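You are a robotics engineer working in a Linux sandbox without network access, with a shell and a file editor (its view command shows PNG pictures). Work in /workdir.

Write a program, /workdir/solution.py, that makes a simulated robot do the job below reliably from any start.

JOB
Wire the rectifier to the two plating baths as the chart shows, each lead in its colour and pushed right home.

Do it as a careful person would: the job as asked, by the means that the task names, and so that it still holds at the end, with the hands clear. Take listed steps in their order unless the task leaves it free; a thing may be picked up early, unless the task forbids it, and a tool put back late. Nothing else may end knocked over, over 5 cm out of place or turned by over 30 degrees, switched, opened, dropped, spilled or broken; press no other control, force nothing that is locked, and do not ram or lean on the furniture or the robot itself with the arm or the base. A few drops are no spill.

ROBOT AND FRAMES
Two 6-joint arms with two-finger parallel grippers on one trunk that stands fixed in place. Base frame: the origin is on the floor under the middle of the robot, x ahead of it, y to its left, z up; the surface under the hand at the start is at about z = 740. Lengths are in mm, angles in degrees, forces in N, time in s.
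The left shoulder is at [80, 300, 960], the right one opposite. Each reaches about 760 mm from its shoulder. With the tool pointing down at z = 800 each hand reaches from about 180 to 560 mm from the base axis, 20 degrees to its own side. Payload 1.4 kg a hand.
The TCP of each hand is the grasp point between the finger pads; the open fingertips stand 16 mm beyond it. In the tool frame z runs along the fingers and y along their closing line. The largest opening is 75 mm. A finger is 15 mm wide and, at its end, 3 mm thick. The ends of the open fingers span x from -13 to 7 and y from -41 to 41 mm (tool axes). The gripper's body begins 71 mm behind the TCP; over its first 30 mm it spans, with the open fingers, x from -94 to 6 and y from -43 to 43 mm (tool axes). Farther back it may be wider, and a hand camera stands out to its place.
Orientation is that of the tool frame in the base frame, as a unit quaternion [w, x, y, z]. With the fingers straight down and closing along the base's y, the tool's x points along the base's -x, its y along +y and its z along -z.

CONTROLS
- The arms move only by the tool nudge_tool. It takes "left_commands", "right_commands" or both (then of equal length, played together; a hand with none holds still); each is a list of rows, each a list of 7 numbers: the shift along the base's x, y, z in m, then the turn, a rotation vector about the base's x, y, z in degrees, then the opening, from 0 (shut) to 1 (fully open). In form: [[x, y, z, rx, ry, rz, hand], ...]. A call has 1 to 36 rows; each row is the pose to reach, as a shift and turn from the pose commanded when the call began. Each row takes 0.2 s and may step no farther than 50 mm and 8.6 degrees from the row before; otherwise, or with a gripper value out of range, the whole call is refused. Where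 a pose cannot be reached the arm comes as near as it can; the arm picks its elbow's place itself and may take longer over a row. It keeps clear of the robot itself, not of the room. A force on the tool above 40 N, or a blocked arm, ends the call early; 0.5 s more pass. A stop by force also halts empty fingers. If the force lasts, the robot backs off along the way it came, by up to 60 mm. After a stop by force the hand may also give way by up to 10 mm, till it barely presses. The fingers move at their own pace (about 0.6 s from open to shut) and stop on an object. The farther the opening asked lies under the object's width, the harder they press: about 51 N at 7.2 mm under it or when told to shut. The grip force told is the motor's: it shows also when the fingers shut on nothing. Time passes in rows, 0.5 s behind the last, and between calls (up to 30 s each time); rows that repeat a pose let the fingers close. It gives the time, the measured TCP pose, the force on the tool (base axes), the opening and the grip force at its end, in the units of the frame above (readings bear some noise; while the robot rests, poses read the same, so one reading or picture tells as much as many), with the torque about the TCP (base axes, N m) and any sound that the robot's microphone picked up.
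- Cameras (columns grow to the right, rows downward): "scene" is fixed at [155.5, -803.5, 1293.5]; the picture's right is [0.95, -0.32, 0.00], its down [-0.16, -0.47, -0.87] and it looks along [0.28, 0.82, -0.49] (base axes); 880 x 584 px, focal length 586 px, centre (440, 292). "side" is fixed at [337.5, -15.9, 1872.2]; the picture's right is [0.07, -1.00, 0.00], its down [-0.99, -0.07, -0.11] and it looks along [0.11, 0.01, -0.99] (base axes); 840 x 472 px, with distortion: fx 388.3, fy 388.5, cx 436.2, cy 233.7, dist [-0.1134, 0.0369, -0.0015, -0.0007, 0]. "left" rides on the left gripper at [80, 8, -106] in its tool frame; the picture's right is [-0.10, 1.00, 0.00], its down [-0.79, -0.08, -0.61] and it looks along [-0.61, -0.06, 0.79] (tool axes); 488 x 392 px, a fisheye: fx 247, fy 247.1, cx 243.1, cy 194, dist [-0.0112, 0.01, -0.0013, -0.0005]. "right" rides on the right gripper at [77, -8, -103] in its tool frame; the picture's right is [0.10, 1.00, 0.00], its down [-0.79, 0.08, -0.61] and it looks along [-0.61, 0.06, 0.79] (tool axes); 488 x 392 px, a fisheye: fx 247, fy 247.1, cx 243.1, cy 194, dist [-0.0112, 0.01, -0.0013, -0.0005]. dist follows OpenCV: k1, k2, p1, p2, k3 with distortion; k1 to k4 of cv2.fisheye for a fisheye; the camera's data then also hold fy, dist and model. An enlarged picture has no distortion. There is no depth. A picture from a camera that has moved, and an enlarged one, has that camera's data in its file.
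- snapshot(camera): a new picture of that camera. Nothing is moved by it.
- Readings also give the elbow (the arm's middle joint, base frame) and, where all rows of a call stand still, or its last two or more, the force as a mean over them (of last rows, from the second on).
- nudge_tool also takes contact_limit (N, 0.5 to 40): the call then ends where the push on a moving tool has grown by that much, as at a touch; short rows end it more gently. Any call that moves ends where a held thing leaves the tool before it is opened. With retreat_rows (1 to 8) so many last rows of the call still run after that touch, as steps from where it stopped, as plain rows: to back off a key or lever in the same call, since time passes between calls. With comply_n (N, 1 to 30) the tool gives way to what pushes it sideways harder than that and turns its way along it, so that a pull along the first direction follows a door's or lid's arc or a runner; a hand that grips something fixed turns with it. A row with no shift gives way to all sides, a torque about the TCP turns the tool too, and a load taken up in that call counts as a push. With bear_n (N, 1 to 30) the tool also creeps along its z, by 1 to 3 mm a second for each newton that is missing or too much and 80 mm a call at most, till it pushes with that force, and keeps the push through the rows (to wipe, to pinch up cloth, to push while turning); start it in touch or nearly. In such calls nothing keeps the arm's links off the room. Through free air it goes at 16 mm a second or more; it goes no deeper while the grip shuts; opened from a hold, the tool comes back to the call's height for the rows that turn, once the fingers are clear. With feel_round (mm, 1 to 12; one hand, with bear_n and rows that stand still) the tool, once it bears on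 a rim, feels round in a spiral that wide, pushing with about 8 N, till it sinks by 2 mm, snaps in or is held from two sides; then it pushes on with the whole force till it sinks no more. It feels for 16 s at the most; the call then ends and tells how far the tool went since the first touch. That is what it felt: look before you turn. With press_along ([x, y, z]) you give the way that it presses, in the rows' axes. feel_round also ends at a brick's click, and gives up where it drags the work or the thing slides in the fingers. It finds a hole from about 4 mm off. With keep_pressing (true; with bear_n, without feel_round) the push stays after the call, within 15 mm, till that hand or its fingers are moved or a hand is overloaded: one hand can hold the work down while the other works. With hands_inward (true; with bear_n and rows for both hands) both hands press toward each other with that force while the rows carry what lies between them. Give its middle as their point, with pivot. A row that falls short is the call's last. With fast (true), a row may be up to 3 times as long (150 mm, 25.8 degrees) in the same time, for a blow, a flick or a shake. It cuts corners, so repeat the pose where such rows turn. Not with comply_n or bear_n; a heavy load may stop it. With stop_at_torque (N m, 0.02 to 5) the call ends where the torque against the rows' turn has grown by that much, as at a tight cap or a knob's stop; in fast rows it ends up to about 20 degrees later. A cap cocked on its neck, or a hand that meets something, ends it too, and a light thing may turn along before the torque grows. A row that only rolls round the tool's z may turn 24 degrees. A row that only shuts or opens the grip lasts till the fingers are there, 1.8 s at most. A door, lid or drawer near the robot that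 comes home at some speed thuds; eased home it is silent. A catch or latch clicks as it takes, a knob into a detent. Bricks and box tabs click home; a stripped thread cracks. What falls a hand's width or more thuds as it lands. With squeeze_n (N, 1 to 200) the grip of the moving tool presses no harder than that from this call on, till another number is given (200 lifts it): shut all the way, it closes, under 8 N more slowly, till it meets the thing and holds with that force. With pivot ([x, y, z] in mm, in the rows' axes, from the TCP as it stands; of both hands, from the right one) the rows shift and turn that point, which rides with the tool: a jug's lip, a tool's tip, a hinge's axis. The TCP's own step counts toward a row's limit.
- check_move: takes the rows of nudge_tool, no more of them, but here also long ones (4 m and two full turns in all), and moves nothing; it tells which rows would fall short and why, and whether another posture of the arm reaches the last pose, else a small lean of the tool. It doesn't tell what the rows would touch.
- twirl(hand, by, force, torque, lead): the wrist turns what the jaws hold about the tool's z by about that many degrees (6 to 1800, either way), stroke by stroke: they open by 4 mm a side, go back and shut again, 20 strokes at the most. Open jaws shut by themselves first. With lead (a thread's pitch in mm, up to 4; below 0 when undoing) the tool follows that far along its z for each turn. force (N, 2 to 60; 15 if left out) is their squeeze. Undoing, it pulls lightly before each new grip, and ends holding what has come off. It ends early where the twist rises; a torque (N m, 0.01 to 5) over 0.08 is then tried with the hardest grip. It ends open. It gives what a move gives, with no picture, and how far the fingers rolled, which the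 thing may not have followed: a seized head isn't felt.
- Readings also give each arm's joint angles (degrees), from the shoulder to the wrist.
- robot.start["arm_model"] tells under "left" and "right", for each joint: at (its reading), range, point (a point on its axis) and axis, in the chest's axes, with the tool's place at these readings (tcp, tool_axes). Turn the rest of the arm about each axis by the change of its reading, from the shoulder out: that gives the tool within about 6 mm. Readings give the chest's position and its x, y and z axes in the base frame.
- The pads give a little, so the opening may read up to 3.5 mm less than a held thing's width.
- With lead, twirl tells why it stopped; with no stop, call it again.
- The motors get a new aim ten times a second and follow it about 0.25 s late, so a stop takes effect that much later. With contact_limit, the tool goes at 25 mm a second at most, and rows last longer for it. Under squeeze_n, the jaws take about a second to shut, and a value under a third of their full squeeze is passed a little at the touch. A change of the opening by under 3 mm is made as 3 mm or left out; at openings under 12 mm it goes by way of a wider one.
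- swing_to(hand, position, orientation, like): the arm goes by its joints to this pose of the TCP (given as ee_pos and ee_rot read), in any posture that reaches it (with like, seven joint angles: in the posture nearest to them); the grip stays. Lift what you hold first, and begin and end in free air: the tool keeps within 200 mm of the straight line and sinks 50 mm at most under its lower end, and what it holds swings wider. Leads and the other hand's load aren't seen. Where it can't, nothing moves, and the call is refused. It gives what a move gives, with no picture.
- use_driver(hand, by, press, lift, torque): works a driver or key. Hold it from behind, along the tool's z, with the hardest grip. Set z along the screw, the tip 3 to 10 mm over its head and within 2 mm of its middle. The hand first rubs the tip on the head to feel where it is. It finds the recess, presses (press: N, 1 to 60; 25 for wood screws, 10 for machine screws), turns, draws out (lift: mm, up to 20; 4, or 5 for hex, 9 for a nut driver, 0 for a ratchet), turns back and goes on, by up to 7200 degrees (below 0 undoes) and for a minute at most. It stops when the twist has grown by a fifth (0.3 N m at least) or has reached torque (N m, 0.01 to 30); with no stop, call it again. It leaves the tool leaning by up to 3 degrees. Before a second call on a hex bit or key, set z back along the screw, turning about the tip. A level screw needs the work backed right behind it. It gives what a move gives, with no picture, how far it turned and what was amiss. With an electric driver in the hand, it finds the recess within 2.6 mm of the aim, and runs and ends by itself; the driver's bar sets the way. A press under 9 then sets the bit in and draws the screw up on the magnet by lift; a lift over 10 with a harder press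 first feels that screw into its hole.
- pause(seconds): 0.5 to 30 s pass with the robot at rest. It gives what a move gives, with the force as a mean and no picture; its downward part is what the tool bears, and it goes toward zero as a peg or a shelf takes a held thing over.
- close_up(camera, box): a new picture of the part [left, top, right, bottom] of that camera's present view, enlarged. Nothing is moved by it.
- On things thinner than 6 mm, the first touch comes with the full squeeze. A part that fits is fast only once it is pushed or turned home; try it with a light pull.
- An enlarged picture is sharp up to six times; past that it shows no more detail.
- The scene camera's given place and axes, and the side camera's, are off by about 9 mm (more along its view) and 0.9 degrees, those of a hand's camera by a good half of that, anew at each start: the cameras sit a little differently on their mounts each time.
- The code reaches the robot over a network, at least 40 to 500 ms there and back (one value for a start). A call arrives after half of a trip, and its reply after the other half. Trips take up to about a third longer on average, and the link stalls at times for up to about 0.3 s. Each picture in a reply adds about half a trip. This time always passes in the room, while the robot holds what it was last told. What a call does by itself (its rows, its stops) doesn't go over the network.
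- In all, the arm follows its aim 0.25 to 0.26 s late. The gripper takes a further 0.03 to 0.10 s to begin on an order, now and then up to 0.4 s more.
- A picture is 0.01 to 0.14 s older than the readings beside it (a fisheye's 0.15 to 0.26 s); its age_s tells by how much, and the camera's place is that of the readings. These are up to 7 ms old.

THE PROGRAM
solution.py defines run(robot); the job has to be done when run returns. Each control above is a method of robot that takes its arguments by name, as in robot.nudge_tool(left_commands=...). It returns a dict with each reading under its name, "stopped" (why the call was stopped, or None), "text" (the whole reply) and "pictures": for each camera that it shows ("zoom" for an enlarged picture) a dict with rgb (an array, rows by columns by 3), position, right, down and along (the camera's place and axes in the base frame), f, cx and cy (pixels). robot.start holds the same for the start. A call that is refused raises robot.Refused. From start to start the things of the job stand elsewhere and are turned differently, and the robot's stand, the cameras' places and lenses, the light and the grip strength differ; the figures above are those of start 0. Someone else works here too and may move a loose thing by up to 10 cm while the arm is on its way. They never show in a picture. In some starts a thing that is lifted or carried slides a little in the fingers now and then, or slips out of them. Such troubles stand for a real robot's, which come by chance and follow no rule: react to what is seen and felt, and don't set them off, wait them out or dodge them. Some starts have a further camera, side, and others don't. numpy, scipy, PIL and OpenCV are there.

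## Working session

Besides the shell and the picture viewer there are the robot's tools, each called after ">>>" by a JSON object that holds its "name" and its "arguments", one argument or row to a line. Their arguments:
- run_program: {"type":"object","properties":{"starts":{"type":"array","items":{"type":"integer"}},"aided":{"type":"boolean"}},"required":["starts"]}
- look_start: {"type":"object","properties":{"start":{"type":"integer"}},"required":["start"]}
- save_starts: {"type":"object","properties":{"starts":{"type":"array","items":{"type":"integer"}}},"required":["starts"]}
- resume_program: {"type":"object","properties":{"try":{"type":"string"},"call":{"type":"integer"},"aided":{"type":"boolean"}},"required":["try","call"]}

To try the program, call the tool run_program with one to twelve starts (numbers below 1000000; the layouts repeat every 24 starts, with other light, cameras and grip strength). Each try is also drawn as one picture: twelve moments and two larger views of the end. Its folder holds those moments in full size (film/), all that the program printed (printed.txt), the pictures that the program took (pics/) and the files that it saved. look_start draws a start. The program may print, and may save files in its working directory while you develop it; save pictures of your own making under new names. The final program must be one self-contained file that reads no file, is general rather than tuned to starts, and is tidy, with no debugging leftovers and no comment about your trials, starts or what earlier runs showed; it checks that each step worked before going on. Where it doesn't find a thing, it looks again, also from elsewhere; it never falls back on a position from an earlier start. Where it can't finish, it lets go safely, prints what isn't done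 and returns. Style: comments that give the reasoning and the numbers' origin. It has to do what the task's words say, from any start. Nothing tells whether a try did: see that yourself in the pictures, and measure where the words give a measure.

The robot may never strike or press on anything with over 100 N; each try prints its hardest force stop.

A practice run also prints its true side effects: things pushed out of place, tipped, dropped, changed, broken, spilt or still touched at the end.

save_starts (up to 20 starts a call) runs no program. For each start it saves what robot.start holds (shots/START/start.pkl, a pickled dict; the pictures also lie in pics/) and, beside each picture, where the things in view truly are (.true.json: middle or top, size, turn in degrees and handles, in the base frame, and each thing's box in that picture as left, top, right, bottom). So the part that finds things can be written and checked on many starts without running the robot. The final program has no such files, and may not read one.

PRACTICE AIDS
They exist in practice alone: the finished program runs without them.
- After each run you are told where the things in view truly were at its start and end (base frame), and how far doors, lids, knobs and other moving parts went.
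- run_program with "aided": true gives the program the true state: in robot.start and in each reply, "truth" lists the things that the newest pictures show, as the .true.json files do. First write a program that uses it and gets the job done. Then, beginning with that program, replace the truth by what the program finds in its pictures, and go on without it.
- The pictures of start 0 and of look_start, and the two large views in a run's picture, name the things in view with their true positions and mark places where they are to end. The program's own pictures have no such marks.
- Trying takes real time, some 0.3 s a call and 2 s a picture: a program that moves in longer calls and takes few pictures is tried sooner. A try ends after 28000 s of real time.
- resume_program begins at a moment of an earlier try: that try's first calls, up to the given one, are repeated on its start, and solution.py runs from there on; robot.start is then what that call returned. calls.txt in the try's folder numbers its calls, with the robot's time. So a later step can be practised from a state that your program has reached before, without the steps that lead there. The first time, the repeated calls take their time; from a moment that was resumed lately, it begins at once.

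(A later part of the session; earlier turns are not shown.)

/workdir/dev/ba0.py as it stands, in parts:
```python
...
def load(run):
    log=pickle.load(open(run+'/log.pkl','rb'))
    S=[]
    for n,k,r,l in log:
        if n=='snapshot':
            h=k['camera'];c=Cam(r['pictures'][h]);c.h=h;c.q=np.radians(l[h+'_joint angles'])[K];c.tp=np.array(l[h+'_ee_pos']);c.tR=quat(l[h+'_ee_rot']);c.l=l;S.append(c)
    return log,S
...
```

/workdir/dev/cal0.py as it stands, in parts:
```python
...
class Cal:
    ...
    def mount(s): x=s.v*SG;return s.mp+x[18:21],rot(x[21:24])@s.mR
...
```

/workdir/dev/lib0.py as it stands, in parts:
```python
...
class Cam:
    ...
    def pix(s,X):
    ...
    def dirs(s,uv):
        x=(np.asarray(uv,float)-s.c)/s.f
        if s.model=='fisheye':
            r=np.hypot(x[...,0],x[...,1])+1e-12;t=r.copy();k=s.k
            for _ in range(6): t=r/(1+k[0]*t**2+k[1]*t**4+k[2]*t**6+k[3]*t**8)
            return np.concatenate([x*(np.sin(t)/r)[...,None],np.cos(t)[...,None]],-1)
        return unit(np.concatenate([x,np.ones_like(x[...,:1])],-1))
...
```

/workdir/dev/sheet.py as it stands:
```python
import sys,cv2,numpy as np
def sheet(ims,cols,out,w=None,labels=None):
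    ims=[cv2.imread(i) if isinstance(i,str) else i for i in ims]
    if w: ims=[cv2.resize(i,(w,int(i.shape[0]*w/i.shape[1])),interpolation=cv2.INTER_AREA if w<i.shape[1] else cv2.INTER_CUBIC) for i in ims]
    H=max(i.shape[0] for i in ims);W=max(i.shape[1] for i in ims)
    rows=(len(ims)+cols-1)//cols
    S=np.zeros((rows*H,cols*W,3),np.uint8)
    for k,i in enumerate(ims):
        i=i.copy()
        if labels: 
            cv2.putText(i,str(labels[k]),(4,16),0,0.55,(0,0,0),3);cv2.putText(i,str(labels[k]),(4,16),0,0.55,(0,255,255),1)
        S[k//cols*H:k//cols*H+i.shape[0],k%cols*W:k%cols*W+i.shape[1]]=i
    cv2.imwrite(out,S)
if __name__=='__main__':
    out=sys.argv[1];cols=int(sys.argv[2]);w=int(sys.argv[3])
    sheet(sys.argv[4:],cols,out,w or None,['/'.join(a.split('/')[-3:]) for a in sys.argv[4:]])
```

```bash
cd /workdir && cat dev/ba0.py dev/lib0.py; ls shots/0 shots/0/pics; python3 -c "
import json
print(json.dumps(json.load(open('shots/0/pics/000_scene.true.json')))[:3000])"
```

```text
import sys;sys.path.insert(0,'/workdir/dev')
from lib0 import *; from sheet import sheet
from scipy.optimize import least_squares
from scipy import ndimage as ndi
np.set_printoptions(precision=2,suppress=True,linewidth=200)
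def disc(n): return cv2.getStructuringElement(cv2.MORPH_ELLIPSE,(n,n))
def blobs(c,up=3):
    im=cv2.resize(c.rgb,None,fx=up,fy=up,interpolation=cv2.INTER_CUBIC).astype(np.float32)
    B=c.rgb[...,2]; bg=cv2.morphologyEx(cv2.GaussianBlur(B,(0,0),1),cv2.MORPH_CLOSE,np.ones((41,41),np.uint8))
    bg=cv2.resize(bg,None,fx=up,fy=up).astype(np.float32)
    m=(im[...,2]<0.6*bg).astype(np.uint8)
    out=[]
    for cnt in cv2.findContours(cv2.morphologyEx(m,cv2.MORPH_OPEN,disc(3*up)),cv2.RETR_LIST,cv2.CHAIN_APPROX_NONE)[0]:
        if len(cnt)<40 or len(cnt)>500 or cv2.contourArea(cnt,True)>0: continue
        (x,y),(a,b),an=cv2.fitEllipse(cnt)
        d=(cnt[:,0]-[x,y])@rot([0,0,np.radians(an)])[:2,:2]; e=np.hypot(d[:,0]/a*2,d[:,1]/b*2)-1
        if e.std()>0.04 or a/b<0.35: continue
        pts=((cnt[:,0]-[x,y])*0.65+[x,y]).round().astype(int); col=np.median(im[pts[:,1],pts[:,0]],0)
        k='black' if col[0]<col[2]*1.5+8 else 'red' if col[1]<0.5*col[0] else 'yellow'
        out.append((k,(np.array([x,y])+.5)/up-.5,b/up))
    return out
def load(run):
    log=pickle.load(open(run+'/log.pkl','rb'))
    S=[]
    for n,k,r,l in log:
        if n=='snapshot':
            h=k['camera'];c=Cam(r['pictures'][h]);c.h=h;c.q=np.radians(l[h+'_joint angles'])[K];c.tp=np.array(l[h+'_ee_pos']);c.tR=quat(l[h+'_ee_rot']);c.l=l;S.append(c)
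    return log,S
def sift_tracks(S):
    sift=cv2.SIFT_create(contrastThreshold=0.02)
    for h in('left','right'):
        st=np.array([c.rgb.max(-1) for c in S if c.h==h]).max(0)
        m=cv2.erode((st>110).astype(np.uint8),disc(15))
        for c in S:
            if c.h==h:
                kp,c.des=sift.detectAndCompute(cv2.cvtColor(c.rgb,cv2.COLOR_RGB2GRAY),m); c.kp=np.array([k.pt for k in kp])-0.25
    par={}
    def find(a):
        while par.setdefault(a,a)!=a: a=par[a]
        return a
    bf=cv2.BFMatcher()
    for i,a in enumerate(S):
        for j,b in enumerate(S[:i]):
            M=[m for m,n in bf.knnMatch(a.des,b.des,k=2) if m.distance<0.6*n.distance]
            if len(M)<15: continue
            da=a.dirs(a.kp[[m.queryIdx for m in M]]);db=b.dirs(b.kp[[m.trainIdx for m in M]])
            E,inl=cv2.findEssentialMat(da[:,:2]/da[:,2:],db[:,:2]/db[:,2:],np.eye(3),cv2.RANSAC,0.99,1.0/247)
            if inl is None or inl.sum()<12: continue
            for m,o in zip(M,inl[:,0]):
                if o: par[find((i,m.queryIdx))]=find((j,m.trainIdx))
    T={}
    for a in list(par): T.setdefault(find(a),[]).append(a)
    return [[(i,S[i].kp[k]) for i,k in t] for t in T.values() if len(t)>=4 and len(set(i for i,_ in t))==len(t)]
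def tri(O,D):
    A=sum(np.eye(3)-np.outer(d,d) for d in D);b=sum((np.eye(3)-np.outer(d,d))@o for o,d in zip(O,D))
    return np.linalg.solve(A+1e-9*np.eye(3),b)
def skew(v): return np.array([[0,-v[2],v[1]],[v[2],0,-v[0]],[-v[1],v[0],0]])
def ba(S,T,X,prior,iters=12,sc=0.5):
    n=len(S)
    for it in range(iters):
        H=np.zeros((6*n,6*n));g=np.zeros(6*n);back=[];res=[]
        for i,c in enumerate(S):
            w=np.r_[[1/60.]*3,[1/0.3]*3]**2; H[6*i:6*i+6,6*i:6*i+6]+=np.diag(w); g[6*i:6*i+6]-=w*np.r_[c.P-c.p,rotvec(c.Q@c.R.T)]
        for j,t in enumerate(T):
            V=np.eye(3)*1e-8;gv=np.zeros(3);W=[];idx=[];rr=[]
            if j in prior: V+=np.diag(prior[j][1]);gv-=prior[j][1]*(X[j]-prior[j][0])
            for i,d in t:
                c=S[i];v=X[j]-c.P;L=np.linalg.norm(v);u=v/L;m=c.Q@d;r=(u-m)*247/0.3
                Jx=(np.eye(3)-np.outer(u,u))/L*247/0.3;Jc=np.hstack([-Jx,skew(m)*247/0.3])
                e=np.linalg.norm(r)*0.3;rr.append(e);w=1/(1+(e/max(sc,8*0.5**it))**2)
                V+=w*Jx.T@Jx;gv-=w*Jx.T@r;H[6*i:6*i+6,6*i:6*i+6]+=w*Jc.T@Jc;g[6*i:6*i+6]-=w*Jc.T@r;W.append(w*Jc.T@Jx);idx+=range(6*i,6*i+6)
            V+=np.eye(3)/(0.2*L)**2
            W=np.vstack(W);Vi=np.linalg.inv(V);H[np.ix_(idx,idx)]-=W@Vi@W.T;g[idx]-=W@Vi@gv;back.append((Vi,gv,W,idx));res.append(rr)
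        d=np.linalg.solve(H,g)
        for i,c in enumerate(S): c.P=c.P+d[6*i:6*i+3];c.Q=rot(d[6*i+3:6*i+6])@c.Q
        for j,(Vi,gv,W,idx) in enumerate(back): X[j]=X[j]+Vi@(gv-W.T@d[idx])
    print('BA median px',np.median(np.concatenate(res)),len(T)); return res
def plugblob(c,P,col):
    u=c.pix((P-c.P)@c.Q);L=np.linalg.norm(P-c.P);s=247/L
    if not(20<u[0]<468 and 15<u[1]<380): return
    up=4;hw=int(40*s+14)
    im=cv2.resize(cv2.getRectSubPix(c.rgb,(2*hw+1,2*hw+1),tuple(map(float,u))),None,fx=up,fy=up,interpolation=cv2.INTER_CUBIC).astype(float)
    m=(im[...,2]<0.55*np.percentile(im[...,2],70)).astype(np.uint8)
    m=cv2.morphologyEx(m,cv2.MORPH_OPEN,disc(int(9.5*s*up)|1))
    n,lab,st,ce=cv2.connectedComponentsWithStats(m);o=[]
    for k in range(1,n):
        cl=np.median(im[lab==k],0);kk='black' if cl[0]<cl[2]*1.5+8 else 'red' if cl[1]<0.5*cl[0] else 'yellow'
        if kk==col and 150<st[k,4]/(s*up)**2<700 and st[k,0]>0 and st[k,1]>0 and st[k,0]+st[k,2]<m.shape[0] and st[k,1]+st[k,3]<m.shape[0]: o.append(u+(ce[k]+.5)/up-.5-hw)
    if len(o)==1: return o[0]
if __name__=='__main__':
    run=sys.argv[1];log,S=load(run)
    for c in S: c.P=c.p.copy();c.Q=c.R.copy()
    T=[[(i,S[i].dirs(u)) for i,u in t] for t in sift_tracks(S)]
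    X=[]
    for t in T:
        x=tri([S[i].P for i,_ in t],[S[i].Q@d for i,d in t]);i,d=t[0];L=(x-S[i].P)@(S[i].Q@d)
        X.append(x if 150<L<3000 else S[i].P+S[i].Q@d*1500)
    res=ba(S,T,X,{},16)
    keep=[j for j,r in enumerate(res) if np.median(r)<0.5 and max(r)<2];T=[T[j] for j in keep];X=[X[j] for j in keep];n0=len(T)
    for rep in range(2):
        T=T[:n0];X=X[:n0];prior={}
        for t in log[0][2]['truth']:
            if 'plug' in t['name']:
                P=np.array(t['centre']);tr=[(i,c.dirs(u)) for i,c in enumerate(S) for u in [plugblob(c,P,t['name'].split()[0])] if u is not None]
                if len(tr)>2: prior[len(T)]=(P,np.array([4,4,16.]));T.append(tr);X.append(P.copy())
        res=ba(S,T,X,prior,10)
    for j in prior: print(prior[j][0],X[j]-prior[j][0],len(T[j]),np.median(res[j]).round(2))
    pickle.dump((log[0],S,T,X),open(run+'/ba.pkl','wb'))
import numpy as np, cv2, pickle, json
from scipy.spatial.transform import Rotation as Rot
def rot(v): return cv2.Rodrigues(np.asarray(v,float))[0]
def rotvec(R): return Rot.from_matrix(R).as_rotvec()
def quat(q): return Rot.from_quat([q[1],q[2],q[3],q[0]]).as_matrix()
def unit(v): v=np.asarray(v,float); return v/np.linalg.norm(v,axis=-1,keepdims=True)
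DOWN=np.diag([-1.,1,-1])
def attitude(heading,tilt,roll=0):
    return rot([0,0,np.radians(heading)])@rot([np.radians(roll),0,0])@rot([0,-np.radians(tilt),0])@DOWN
K=[0,1,3,4,5,6]
class Chain:
    def __init__(s,start,hand):
        m=start['arm_model'][hand]; c=np.array(start['chest position'])
        s.q0=np.radians(m['at'])[K]; s.pt=np.array(m['point'])[K]+c; s.ax=unit(np.array(m['axis'])[K])
        s.rng=np.radians(m['range'])[K]; s.tcp=np.array(m['tcp'])+c
        s.R0=Rot.from_matrix(np.array(m['tool_axes']).T).as_matrix()
    def fk(s,q,full=False):
        R=np.eye(3);t=np.zeros(3);P=[];A=[]
        for i in range(6):
            P.append(R@s.pt[i]+t);A.append(R@s.ax[i])
            Ri=rot(s.ax[i]*(q[i]-s.q0[i])); t=t+R@(s.pt[i]-Ri@s.pt[i]); R=R@Ri
        p=R@s.tcp+t
        if full: return p,R@s.R0,np.array(P),np.array(A)
        return p,R@s.R0
    def jac(s,q):
        p,R,P,A=s.fk(q,True); return np.vstack([np.cross(A,p-P).T,A.T])
    def ik(s,p,R,q=None):
        q=np.radians([0,27,93,60,90,0]) if q is None else q.copy()
        for it in range(60):
            p1,R1,P,A=s.fk(q,True)
            e=np.r_[(p-p1)/300,rotvec(R@R1.T)]
            if np.abs(e).max()<1e-4: break
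            J=np.vstack([np.cross(A,p1-P).T/300,A.T])
            d=np.linalg.solve(J.T@J+1e-3*np.eye(6),J.T@e); q=q+d*min(1,0.4/np.abs(d).max())
        m=np.degrees(np.minimum(q-s.rng[:,0],s.rng[:,1]-q).min())
        return q,(m if np.abs(e).max()<2e-3 else -99)
class Cam:
    def __init__(s,d):
        s.d=d; s.rgb=d.get('rgb'); s.p=np.array(d['position'],float)
        s.R=Rot.from_matrix(np.array([d['right'],d['down'],d['along']],float).T).as_matrix()
        s.f=np.array([d['f'],d.get('fy',d['f'])]); s.c=np.array([d['cx'],d['cy']]); s.model=d.get('model'); s.k=np.array(d.get('dist',[0]*4))
    def pix(s,X):
        X=np.asarray(X,float)
        if s.model=='fisheye':
            r=np.hypot(X[...,0],X[...,1])+1e-12; t=np.arctan2(r,X[...,2]); k=s.k
            return X[...,:2]*(t*(1+k[0]*t**2+k[1]*t**4+k[2]*t**6+k[3]*t**8)/r)[...,None]*s.f+s.c
        x=X[...,:2]/X[...,2:]
        if s.model=='radial':
            k=s.k;r2=(x**2).sum(-1);a,b=x[...,0],x[...,1];g=1+k[0]*r2+k[1]*r2**2+k[4]*r2**3
            x=np.stack([a*g+2*k[2]*a*b+k[3]*(r2+2*a*a),b*g+k[2]*(r2+2*b*b)+2*k[3]*a*b],-1)
        return x*s.f+s.c
    def proj(s,P): return s.pix((np.asarray(P,float)-s.p)@s.R)
    def dirs(s,uv):
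        x=(np.asarray(uv,float)-s.c)/s.f
        if s.model=='fisheye':
            r=np.hypot(x[...,0],x[...,1])+1e-12;t=r.copy();k=s.k
            for _ in range(6): t=r/(1+k[0]*t**2+k[1]*t**4+k[2]*t**6+k[3]*t**8)
            return np.concatenate([x*(np.sin(t)/r)[...,None],np.cos(t)[...,None]],-1)
        return unit(np.concatenate([x,np.ones_like(x[...,:1])],-1))
    def ray(s,uv): return s.dirs(uv)@s.R.T
class Rob:
    def __init__(s,robot):
        s.r=robot; s.last=robot.start; s.log=[('start',{},dict(robot.start),None)]; s.grip={'left':1,'right':1}
        s.ch={h:Chain(robot.start,h) for h in s.grip} if 'arm_model' in robot.start else None
    def call(s,name,**k):
        r=getattr(s.r,name)(**k)
        if 'left_ee_pos' in r: s.last=r
        s.log.append((name,k,dict(r),{a:b for a,b in s.last.items() if a not in('pictures','truth','text')})); return r
    def pose(s,h): return np.array(s.last[h+'_ee_pos']),quat(s.last[h+'_ee_rot'])
    def q(s,h): return np.radians(s.last[h+'_joint angles'])[K]
    def shift(s,h,d,w=(0,0,0),grip=None,step=30,hold=0,**k):
        d=np.asarray(d,float);w=np.asarray(w,float)
        if grip is not None: s.grip[h]=grip
        n=int(max(1,np.ceil(np.linalg.norm(d)/step),np.ceil(np.linalg.norm(w)/7)))
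        rows=[[*(d*min(i,n)/n/1000),*(w*min(i,n)/n),s.grip[h]] for i in range(1,n+1+hold)]
        return s.call('nudge_tool',**{h+'_commands':[[float(x) for x in r] for r in rows]},**k)
    def goto(s,h,p,R,**k):
        p0,R0=s.pose(h); return s.shift(h,np.asarray(p)-p0,np.degrees(rotvec(R@R0.T)),**k)
    def snap(s,c): return Cam(s.call('snapshot',camera=c)['pictures'][c])
    def zoom(s,c,uv,half): return Cam(s.call('close_up',camera=c,box=[int(round(x)) for x in (uv[0]-half,uv[1]-half,uv[0]+half,uv[1]+half)])['pictures']['zoom'])
    def save(s): pickle.dump(s.log,open('log.pkl','wb'))
def refine(ch,l,h):
    q0=np.radians(l[h+'_joint angles'])[K];p,R=ch.fk(q0);J=ch.jac(q0)
    e=np.r_[np.array(l[h+'_ee_pos'])-p,rotvec(quat(l[h+'_ee_rot'])@R.T)];w=np.r_[[1/0.06]*3,[1/6e-4]*3]
    return q0+np.linalg.lstsq(np.vstack([J*w[:,None],np.eye(6)/5e-4]),np.r_[e*w,np.zeros(6)],rcond=None)[0]
def toquat(R): q=Rot.from_matrix(R).as_quat(); return [float(q[3]),float(q[0]),float(q[1]),float(q[2])]
shots/0:
pics
start.pkl

shots/0/pics:
000_left.json
000_left.png
000_left.true.json
000_right.json
000_right.png
000_right.true.json
000_scene.json
000_scene.png
000_scene.true.json
000_side.json
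000_side.png
000_side.true.json
{"time_s": 0.0, "things": [{"name": "red lead", "centre": [512.0, 157.0, 743.0], "corners": [[505.0, -68.0, 746.0], [506.0, 380.0, 746.0], [506.0, 380.0, 746.0], [505.0, -68.0, 746.0]], "top_z": 746.0, "box": [421, 238, 476, 320]}, {"name": "red plug", "centre": [503.0, 406.0, 746.0], "size": [12.0, 12.0, 58.0], "yaw": 156.0, "tilt": 90, "foot_top_z": [740.0, 752.0], "box": [411, 230, 422, 240]}, {"name": "red plug", "centre": [505.0, -95.0, 746.0], "size": [12.0, 12.0, 58.0], "yaw": -1.0, "tilt": 90, "foot_top_z": [740.0, 752.0], "box": [499, 345, 511, 360]}, {"name": "black lead", "centre": [378.0, 120.0, 742.0], "corners": [[398.0, 327.0, 746.0], [398.0, 327.0, 746.0], [336.0, -92.0, 746.0], [336.0, -92.0, 746.0]], "top_z": 746.0, "box": [380, 254, 410, 370]}, {"name": "black plug", "centre": [388.0, 352.0, 746.0], "size": [12.0, 12.0, 58.0], "yaw": 152.0, "tilt": 90, "foot_top_z": [740.0, 752.0], "box": [366, 246, 382, 256]}, {"name": "black plug", "centre": [337.0, -119.0, 746.0], "size": [12.0, 12.0, 58.0], "yaw": 95.0, "tilt": 90, "foot_top_z": [740.0, 752.0], "box": [402, 369, 416, 394]}, {"name": "yellow lead", "centre": [501.0, 70.0, 743.0], "corners": [[492.0, 287.0, 746.0], [492.0, 287.0, 746.0], [485.0, -152.0, 746.0], [485.0, -152.0, 746.0]], "top_z": 746.0, "box": [427, 256, 508, 374]}, {"name": "yellow plug", "centre": [483.0, 312.0, 746.0], "size": [12.0, 12.0, 58.0], "yaw": -31.0, "tilt": 90, "foot_top_z": [740.0, 752.0], "box": [412, 247, 429, 258]}, {"name": "yellow plug", "centre": [484.0, -179.0, 746.0], "size": [12.0, 12.0, 58.0], "yaw": 113.0, "tilt": 90, "foot_top_z": [740.0, 752.0]}, {"name": "black lead", "centre": [316.0, -136.0, 742.0], "corners": [[339.0, -360.0, 746.0], [292.0, 88.0, 746.0], [292.0, 88.0, 746.0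], [339.0, -360.0, 746.0]], "top_z": 746.0, "box": [353, 318, 468, 502]}, {"name": "black plug", "centre": [289.0, 115.0, 746.0], "size": [12.0, 12.0, 58.0], "yaw": 88.0, "tilt": 90, "foot_top_z": [740.0, 752.0], "box": [344, 303, 355, 320]}, {"name": "black plug", "centre": [342.0, -387.0, 746.0], "size": [12.0, 12.0, 58.0], "yaw": 78.0, "tilt": 90, "foot_top_z": [740.0, 752.0], "box": [465, 500, 492, 541]}, {"name": "red lead", "centre": [383.0, 16.0, 743.0], "corners": [[351.0, -197.0, 746.0], [317.0, 211.0, 746.0], [317.0, 211.0, 746.0], [351.0, -197.0, 746.0]], "top_z": 746.0, "box": [354, 284, 437, 410]}, {"name": "red plug", "centre": [299.0, 231.0, 746.0], "size": [12.0, 12.0, 58.0], "yaw": 28.0, "tilt": 90, "foot_top_z": [740.0, 752.0], "box": [332, 277, 355, 287]}, {"name": "red plug", "centre": [342.0, -223.0, 746.0], "size": [12.0, 12.0, 58.0], "yaw": 71.0, "tilt": 90, "foot_top_z": [740.0, 752.0], "box": [430, 410, 439, 441]}]}
```

View /workdir/start0/pics/000_scene.png

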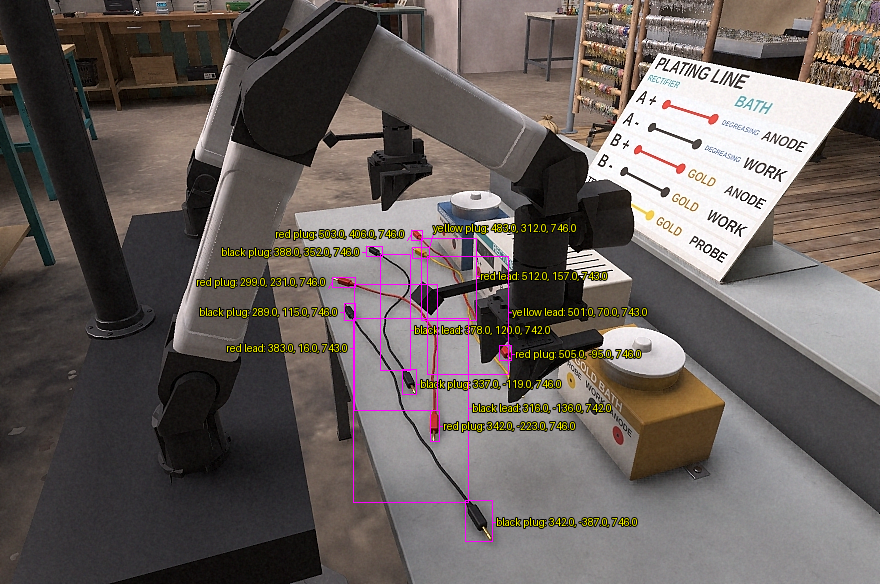

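```bash
cd /workdir && cat > /tmp/s.py <<'E'
import sys;sys.path.insert(0,'/workdir/dev')
from ba0 import *
log,S=load('runs/004_start0')
S=[c for c in S if c.h=='left']
sheet([c.rgb[::-1,::-1,::-1] for c in S],5,'v/a.png',390,[f'{i} {c.tp.round()}' for i,c in enumerate(S)])
E
python3 /tmp/s.py; cat dev/cal0.py | head -60
```

```text
import sys;sys.path.insert(0,'/workdir/dev')
from lib0 import *
def gtorque(ch,q):
    p,R,P,A=ch.fk(q,True)
    W=p-R@np.array([44,0,166.7])
    ms=[(1,(P[1]+P[2])/2,1.2),(2,(P[2]+P[3])/2,0.9),(3,(P[3]+W)/2,0.45),(4,W,0.35),(5,W+R@[0,0,70],0.6)]
    return np.array([sum(m*9.81e-3*A[j]@np.cross(c-P[j],[0,0,-1]) for i,c,m in ms if i>=j) for j in range(6)])
SG=np.r_[[.04]*6,[.01]*6,[15]*3,[.02]*3,[10]*3,[.01]*3]
class Cal:
    def __init__(s,ch,mp,mR): s.ch=ch;s.v=np.zeros(24);s.mp=mp;s.mR=mR
    def tool(s,q):
        x=s.v*SG;p,R=s.ch.fk(q+x[:6]+x[6:12]*gtorque(s.ch,q));B=rot(x[15:18]);o=s.ch.pt[0]
        return B@(p-o)+o+x[12:15],B@R
    def mount(s): x=s.v*SG;return s.mp+x[18:21],rot(x[21:24])@s.mR
    def cam(s,q):
        p,R=s.tool(q);mp,mR=s.mount();return p+R@mp,R@mR
    def ik(s,p,R):
        p=np.asarray(p,float);q,m=s.ch.ik(p,R)
        for i in range(5):
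            p1,R1=s.tool(q);q=q+np.linalg.solve(s.ch.jac(q),np.r_[p-p1,rotvec(R@R1.T)])
        return q
if __name__=='__main__':
  np.set_printoptions(precision=2,suppress=True,linewidth=200)
  import cal0
  for s in(0,7,20):
    st,S,T,X,found=pickle.load(open(f'runs/004_start{s}/ba2.pkl','rb'));cal={}
    for h in('left','right'):
        ch=Chain(st[2],h);C=[c for c in S if c.h==h]
        for c in C: c.q=refine(ch,c.l,h)
        F=[ch.fk(c.q) for c in C]
        k=cal0.Cal(ch,np.mean([R.T@(c.p-p) for c,(p,R) in zip(C,F)],0),Rot.from_matrix([R.T@c.R for c,(p,R) in zip(C,F)]).mean().as_matrix())
        def f(v):
            k.v=v;r=[]
            for c in C: p,R=k.cam(c.q);r+=[(p-c.P)/0.5,np.degrees(rotvec(R@c.Q.T))/0.08]
            return np.r_[np.concatenate(r),v]
        v=np.zeros(24)
        for it in range(3):
            r0=f(v);J=np.array([(f(v+e*1e-3)-r0)/1e-3 for e in np.eye(len(v))]).T;v=v-np.linalg.lstsq(J,r0,rcond=None)[0]
        r=f(v)[:-24].reshape(-1,6);print(s,h,r.std(0)*([.5]*3+[.08]*3),k.mp,k.mount()[0],(v*SG)[12:15],np.std([R.T@(c.p-p) for c,(p,R) in zip(C,F)],0));cal[h]=k
    pickle.dump((cal,[f[1] for f in found]),open(f'dev/cal{s}.pkl','wb'))
```

View /workdir/v/a.png

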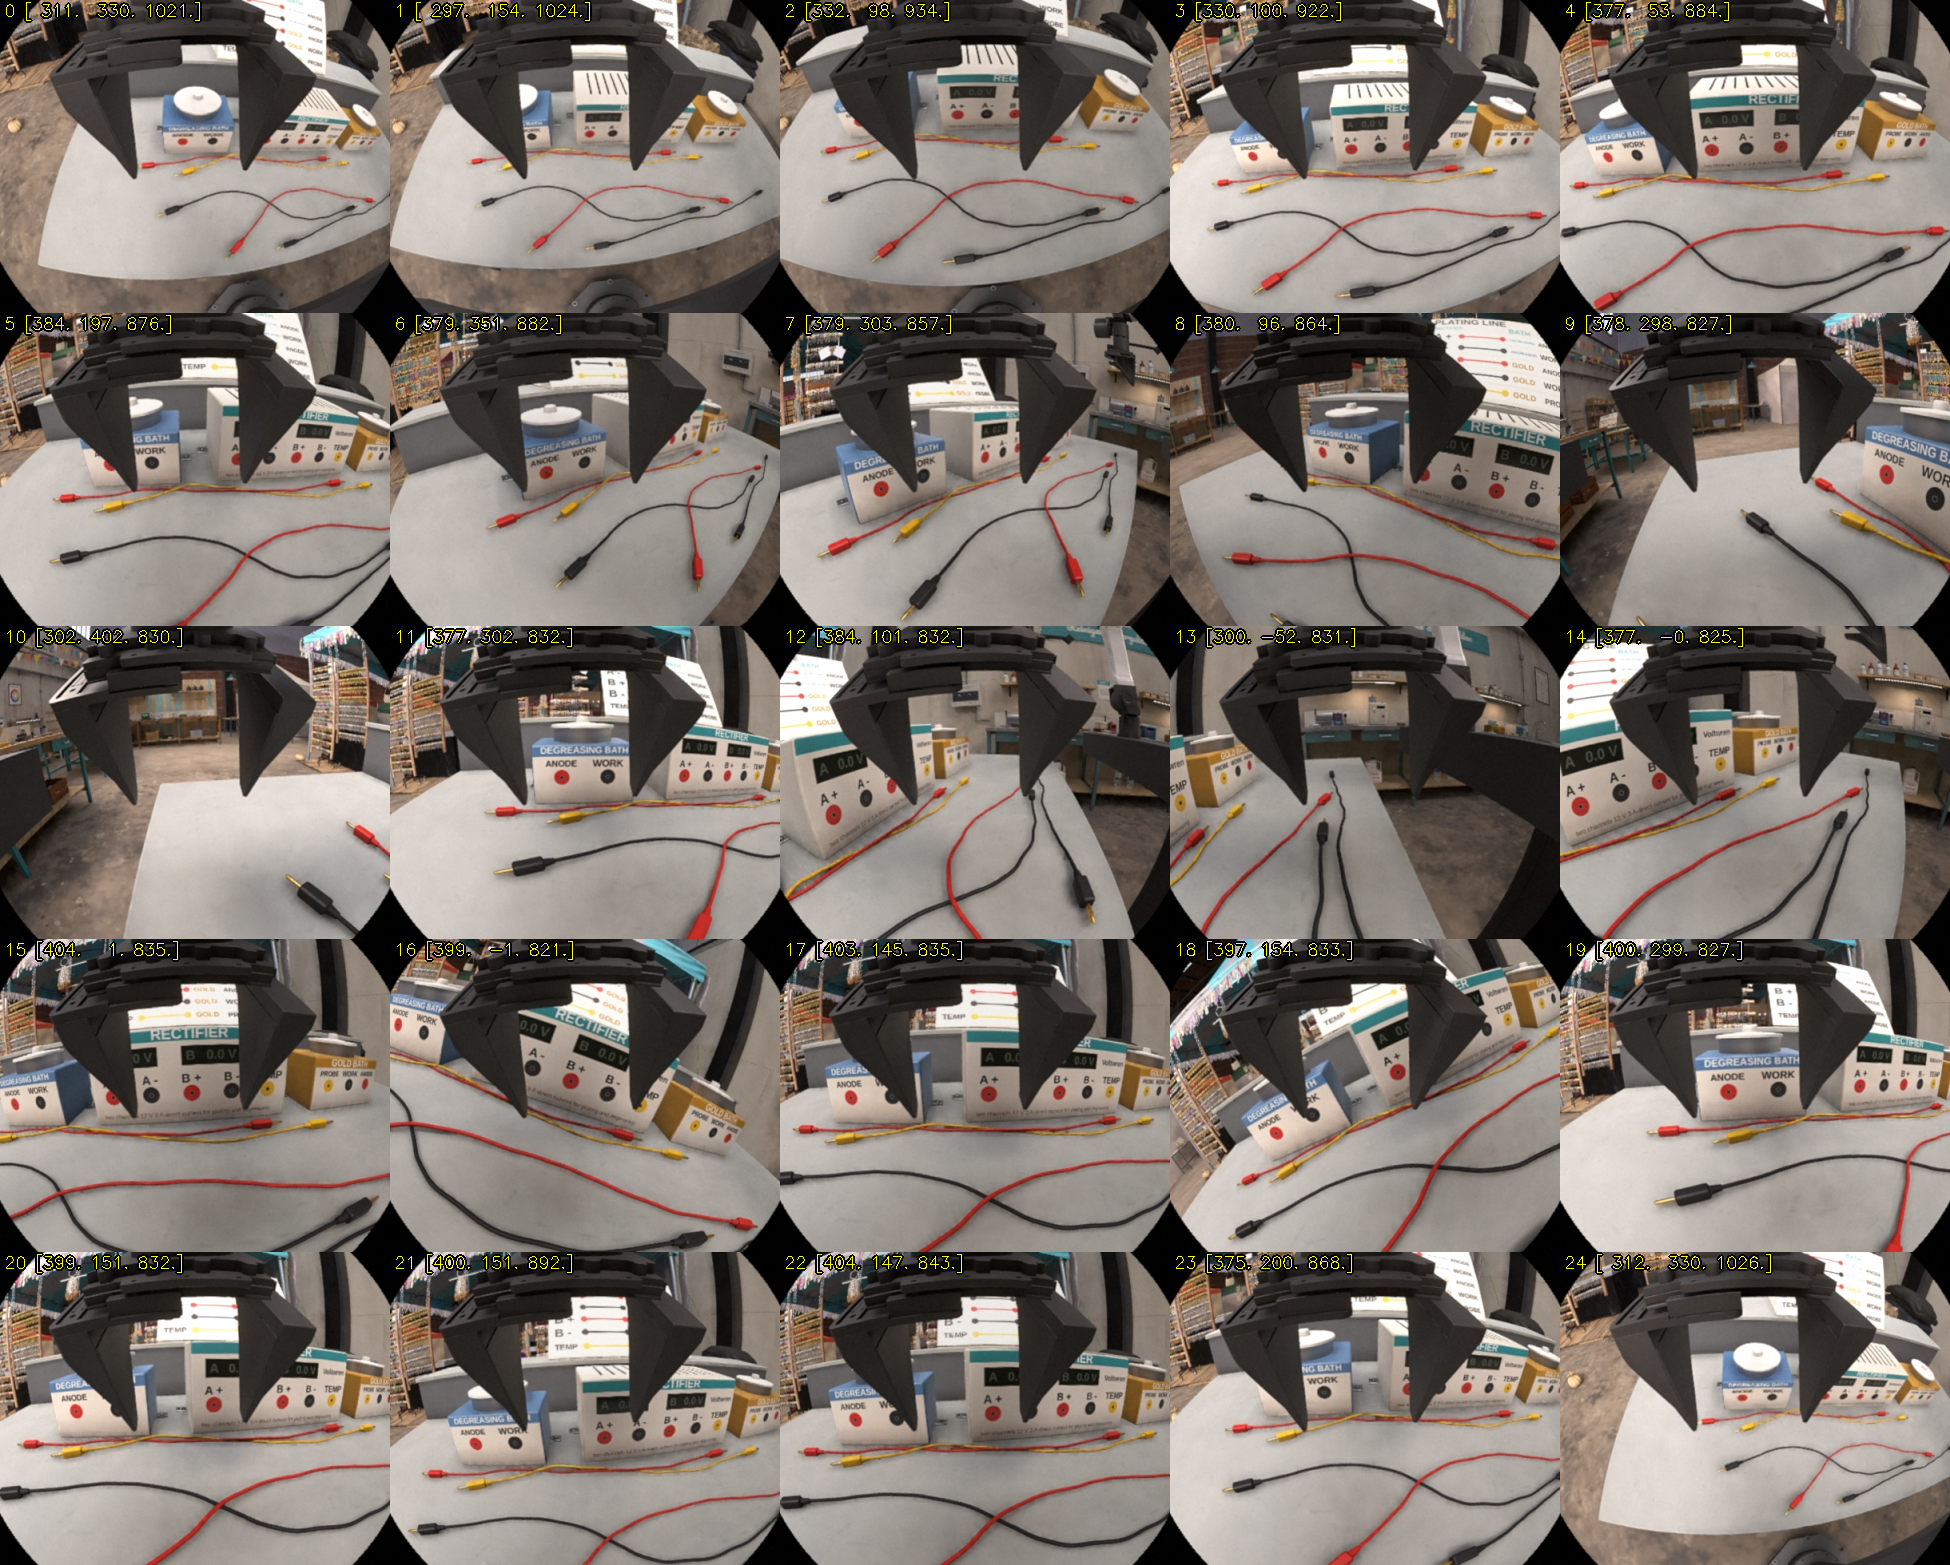

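```bash
cd /workdir && cat > /tmp/s.py <<'E'
import sys;sys.path.insert(0,'/workdir/dev')
from ba0 import *
import cal0
ims=[]
for s in (0,7,20):
    log,S=load(f'runs/004_start{s}');cal,_=pickle.load(open(f'dev/cal{s}.pkl','rb'))
    for h in('left','right'):
        C=[c for c in S if c.h==h];c=C[0]
        st=np.percentile(np.array([c.rgb.max(-1) for c in C[:10]]),70,axis=0).astype(np.uint8)
        mp,mR=cal[h].mount();w=C[3].l[h+'_grip_width']
        up=6;big=cv2.resize(st,None,fx=up,fy=up,interpolation=cv2.INTER_CUBIC)
        out=[]
        for sg in(1,-1):
            u=c.pix((np.array([4.7,sg*(w/2+1.2),15.2])-mp)@mR)
            x0,y0=(u.round().astype(int)-20)
            p=big[y0*up:(y0+40)*up,x0*up:(x0+40)*up]
            lo,hi=np.percentile(p,[3,60]);m=p<(lo+hi)/2
            n,lab=cv2.connectedComponents(m.astype(np.uint8));k=np.bincount(lab[0][lab[0]>0]).argmax();ys,xs=np.nonzero(lab==k)
            t=np.array([xs[ys>ys.max()-2*up].mean(),ys.max()]);tu=(t+.5)/up-.5+[x0,y0]
            d=mR@c.dirs(tu);P=mp+d*((np.array([4.7,0,15.2])-mp)@mR[:,2])/(d@mR[:,2]);out.append(P)
            q=cv2.cvtColor(p,cv2.COLOR_GRAY2BGR);cv2.circle(q,tuple(((u-[x0,y0]+.5)*up).astype(int)),2,(0,0,255),-1);cv2.circle(q,tuple(t.astype(int)),2,(0,255,0),-1);ims.append(q)
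        print(s,h,w,mp,cal[h].mp,out[0],out[1],out[0][1]-out[1][1],c.f,c.c)
sheet(ims,6,'v/a.png')
E
python3 /tmp/s.py
```

```text
Traceback (most recent call last):
  File "/tmp/s.py", line 18, in <module>
    n,lab=cv2.connectedComponents(m.astype(np.uint8));k=np.bincount(lab[0][lab[0]>0]).argmax();ys,xs=np.nonzero(lab==k)
                                                        ~~~~~~~~~~~~~~~~~~~~~~~~~~~~~~~~~~~~^^
ValueError: attempt to get argmax of an empty sequence
```

View /workdir/v/a.png

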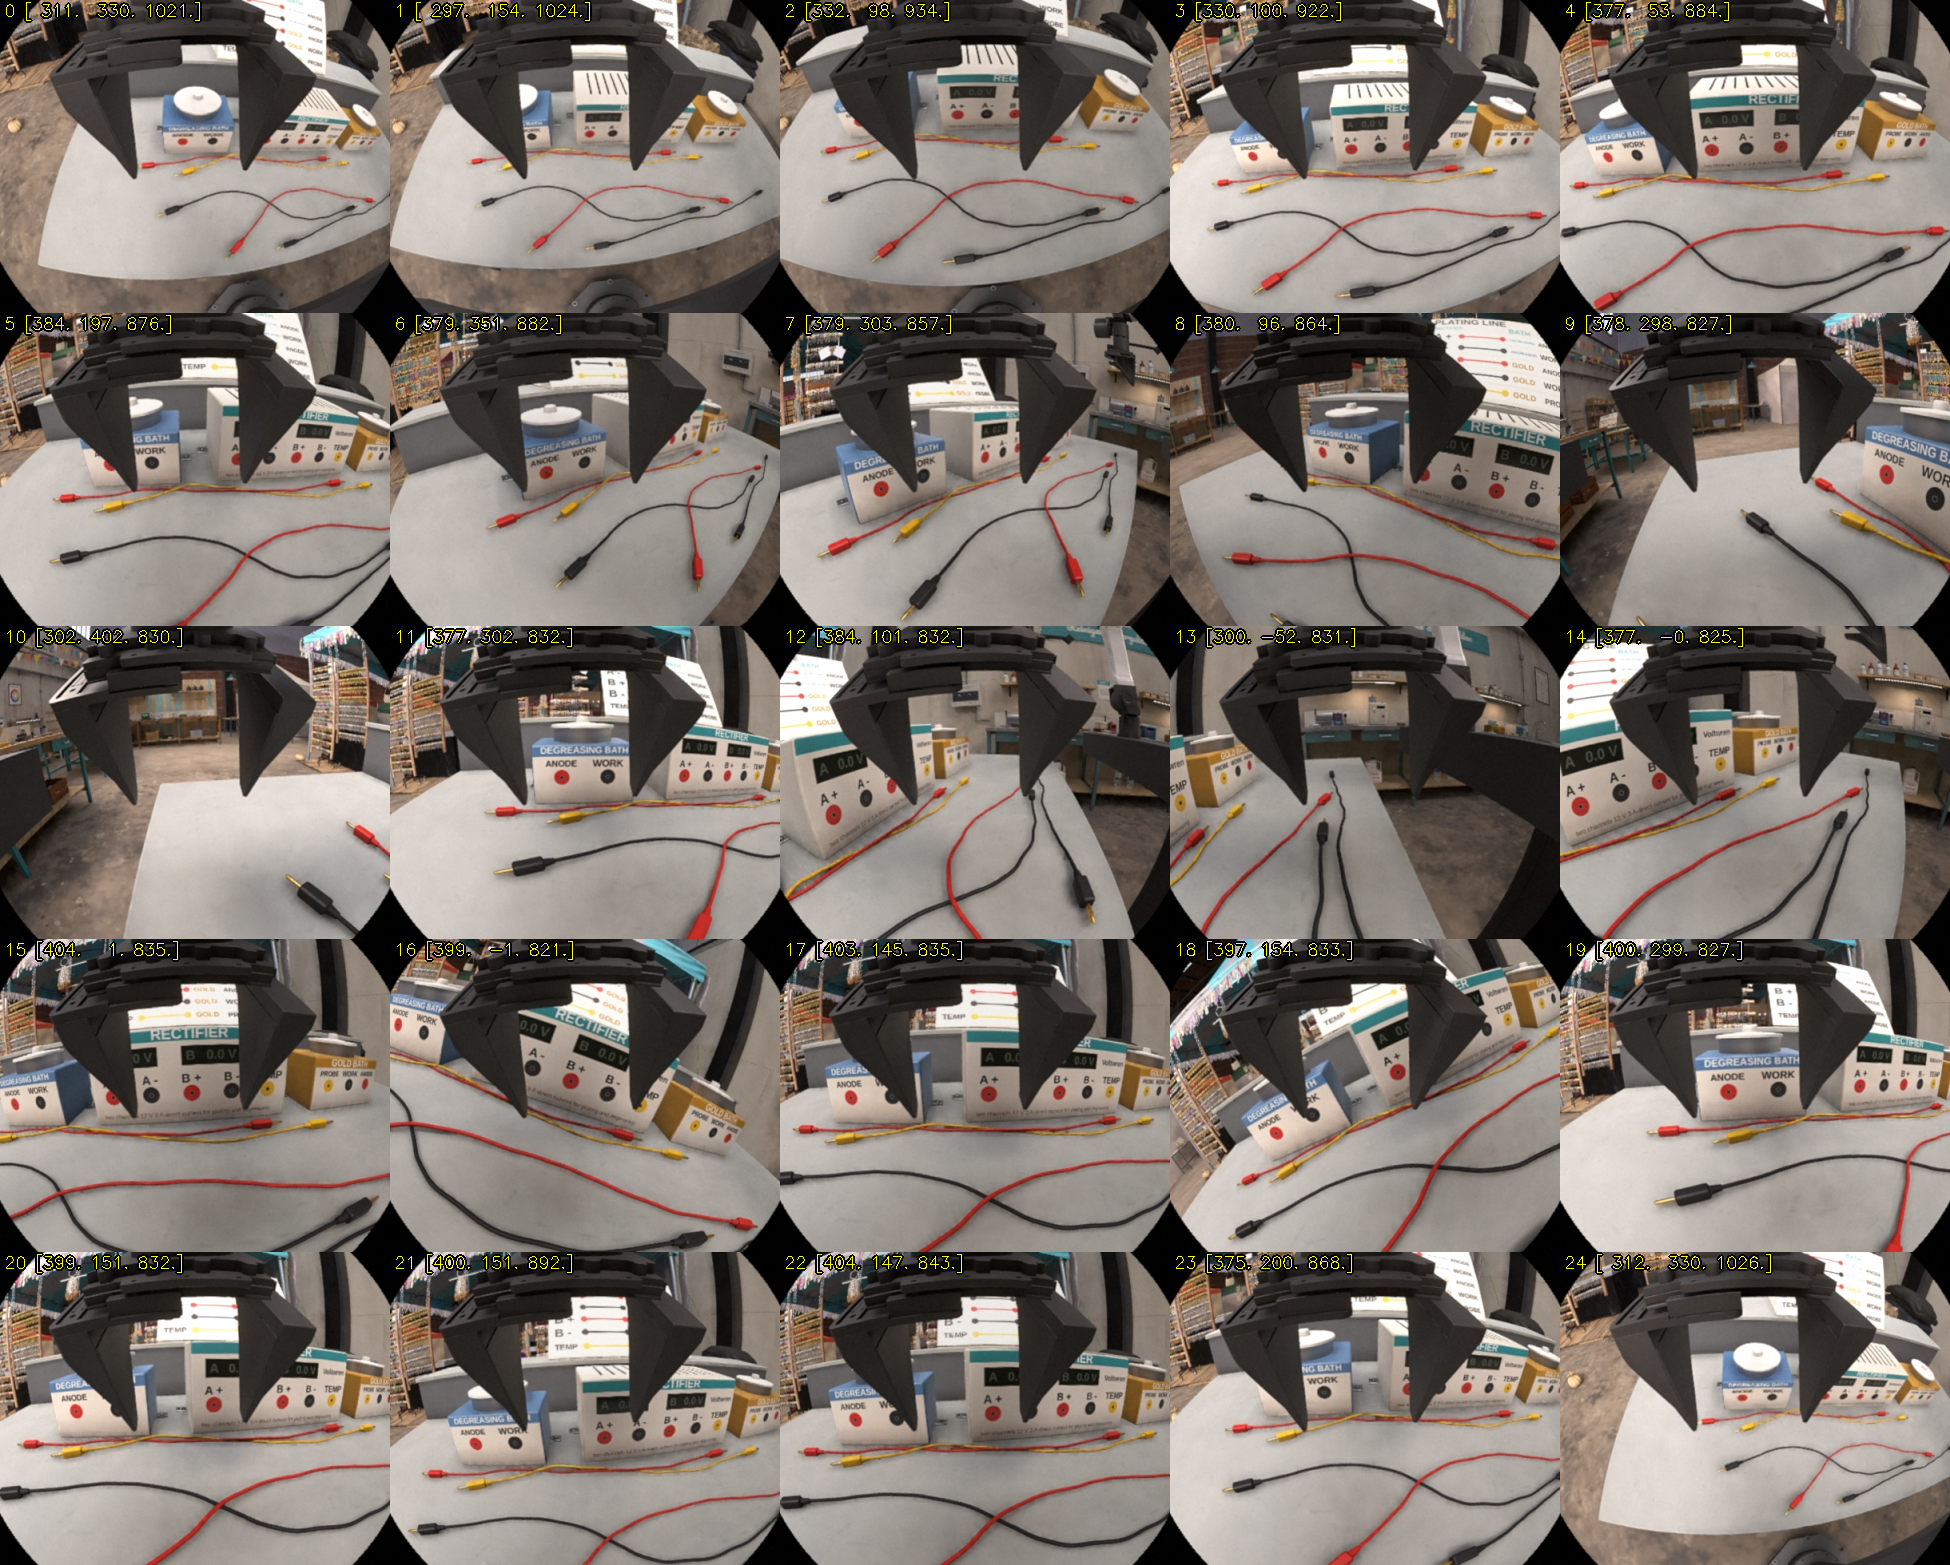

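```bash
cd /workdir && sed -i 's/lab\[0\]\[lab\[0\]>0\]/lab[-1][lab[-1]>0]/; s/xs\[ys>ys.max()-2\*up\].mean(),ys.max()/xs[ys<ys.min()+2*up].mean(),ys.min()/' /tmp/s.py && python3 /tmp/s.py
```

```text
0 left 75.1 [ 79.32   5.18 -99.07] [  79.76    7.05 -106.44] [ 4.21 40.96 18.19] [  7.03 -38.12  13.86] 79.07843240082573 [247.  247.1] [243.1 194. ]
0 right 75.1 [  86.99   -8.89 -117.16] [  77.78   -7.1  -103.2 ] [ 7.11 38.75 14.44] [  5.08 -40.18  18.16] 78.92594113385843 [247.  247.1] [243.1 194. ]
7 left 75.0 [  79.78    7.45 -110.58] [  79.92    8.32 -106.48] [ 4.74 40.4  18.43] [  6.87 -38.67  13.81] 79.06558011109182 [247.  247.1] [243.1 194. ]
7 right 75.0 [  83.92  -11.43 -120.13] [  76.26   -7.46 -101.74] [ 7.16 38.86 13.87] [  4.28 -40.32  18.2 ] 79.17858925458368 [247.  247.1] [243.1 194. ]
20 left 75.0 [  86.26    2.74 -111.48] [  78.97    7.15 -106.06] [ 4.21 40.73 18.11] [  7.4  -38.37  14.22] 79.10459138726779 [247.  247.1] [243.1 194. ]
20 right 75.0 [  80.64   -9.74 -108.65] [  80.19   -7.84 -106.12] [ 7.27 38.81 14.67] [  4.81 -39.74  17.86] 78.54653502138798 [247.  247.1] [243.1 194. ]
```

View /workdir/v/a.png

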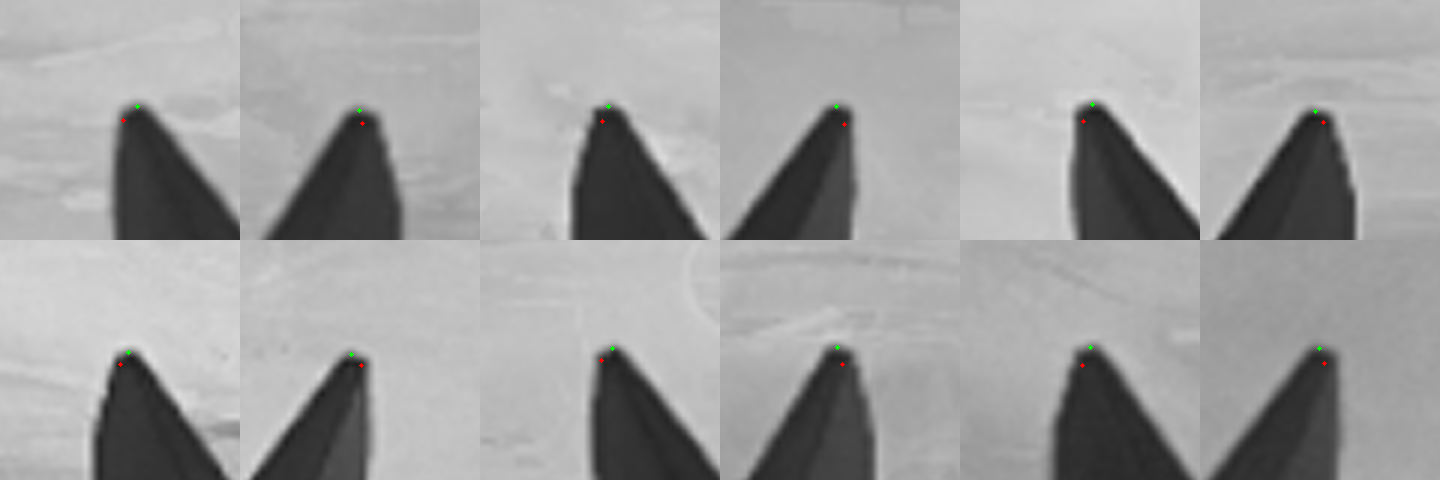

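```bash
cd /workdir && cat > /tmp/s.py <<'E'
import sys;sys.path.insert(0,'/workdir/dev')
from sheet import *
sheet([cv2.imread(f'shots/{i}/pics/000_left.png')[::-1,::-1] for i in range(40)],8,'v/a.png',200,list(range(40)))
E
python3 /tmp/s.py
```

```text
(no output)
```

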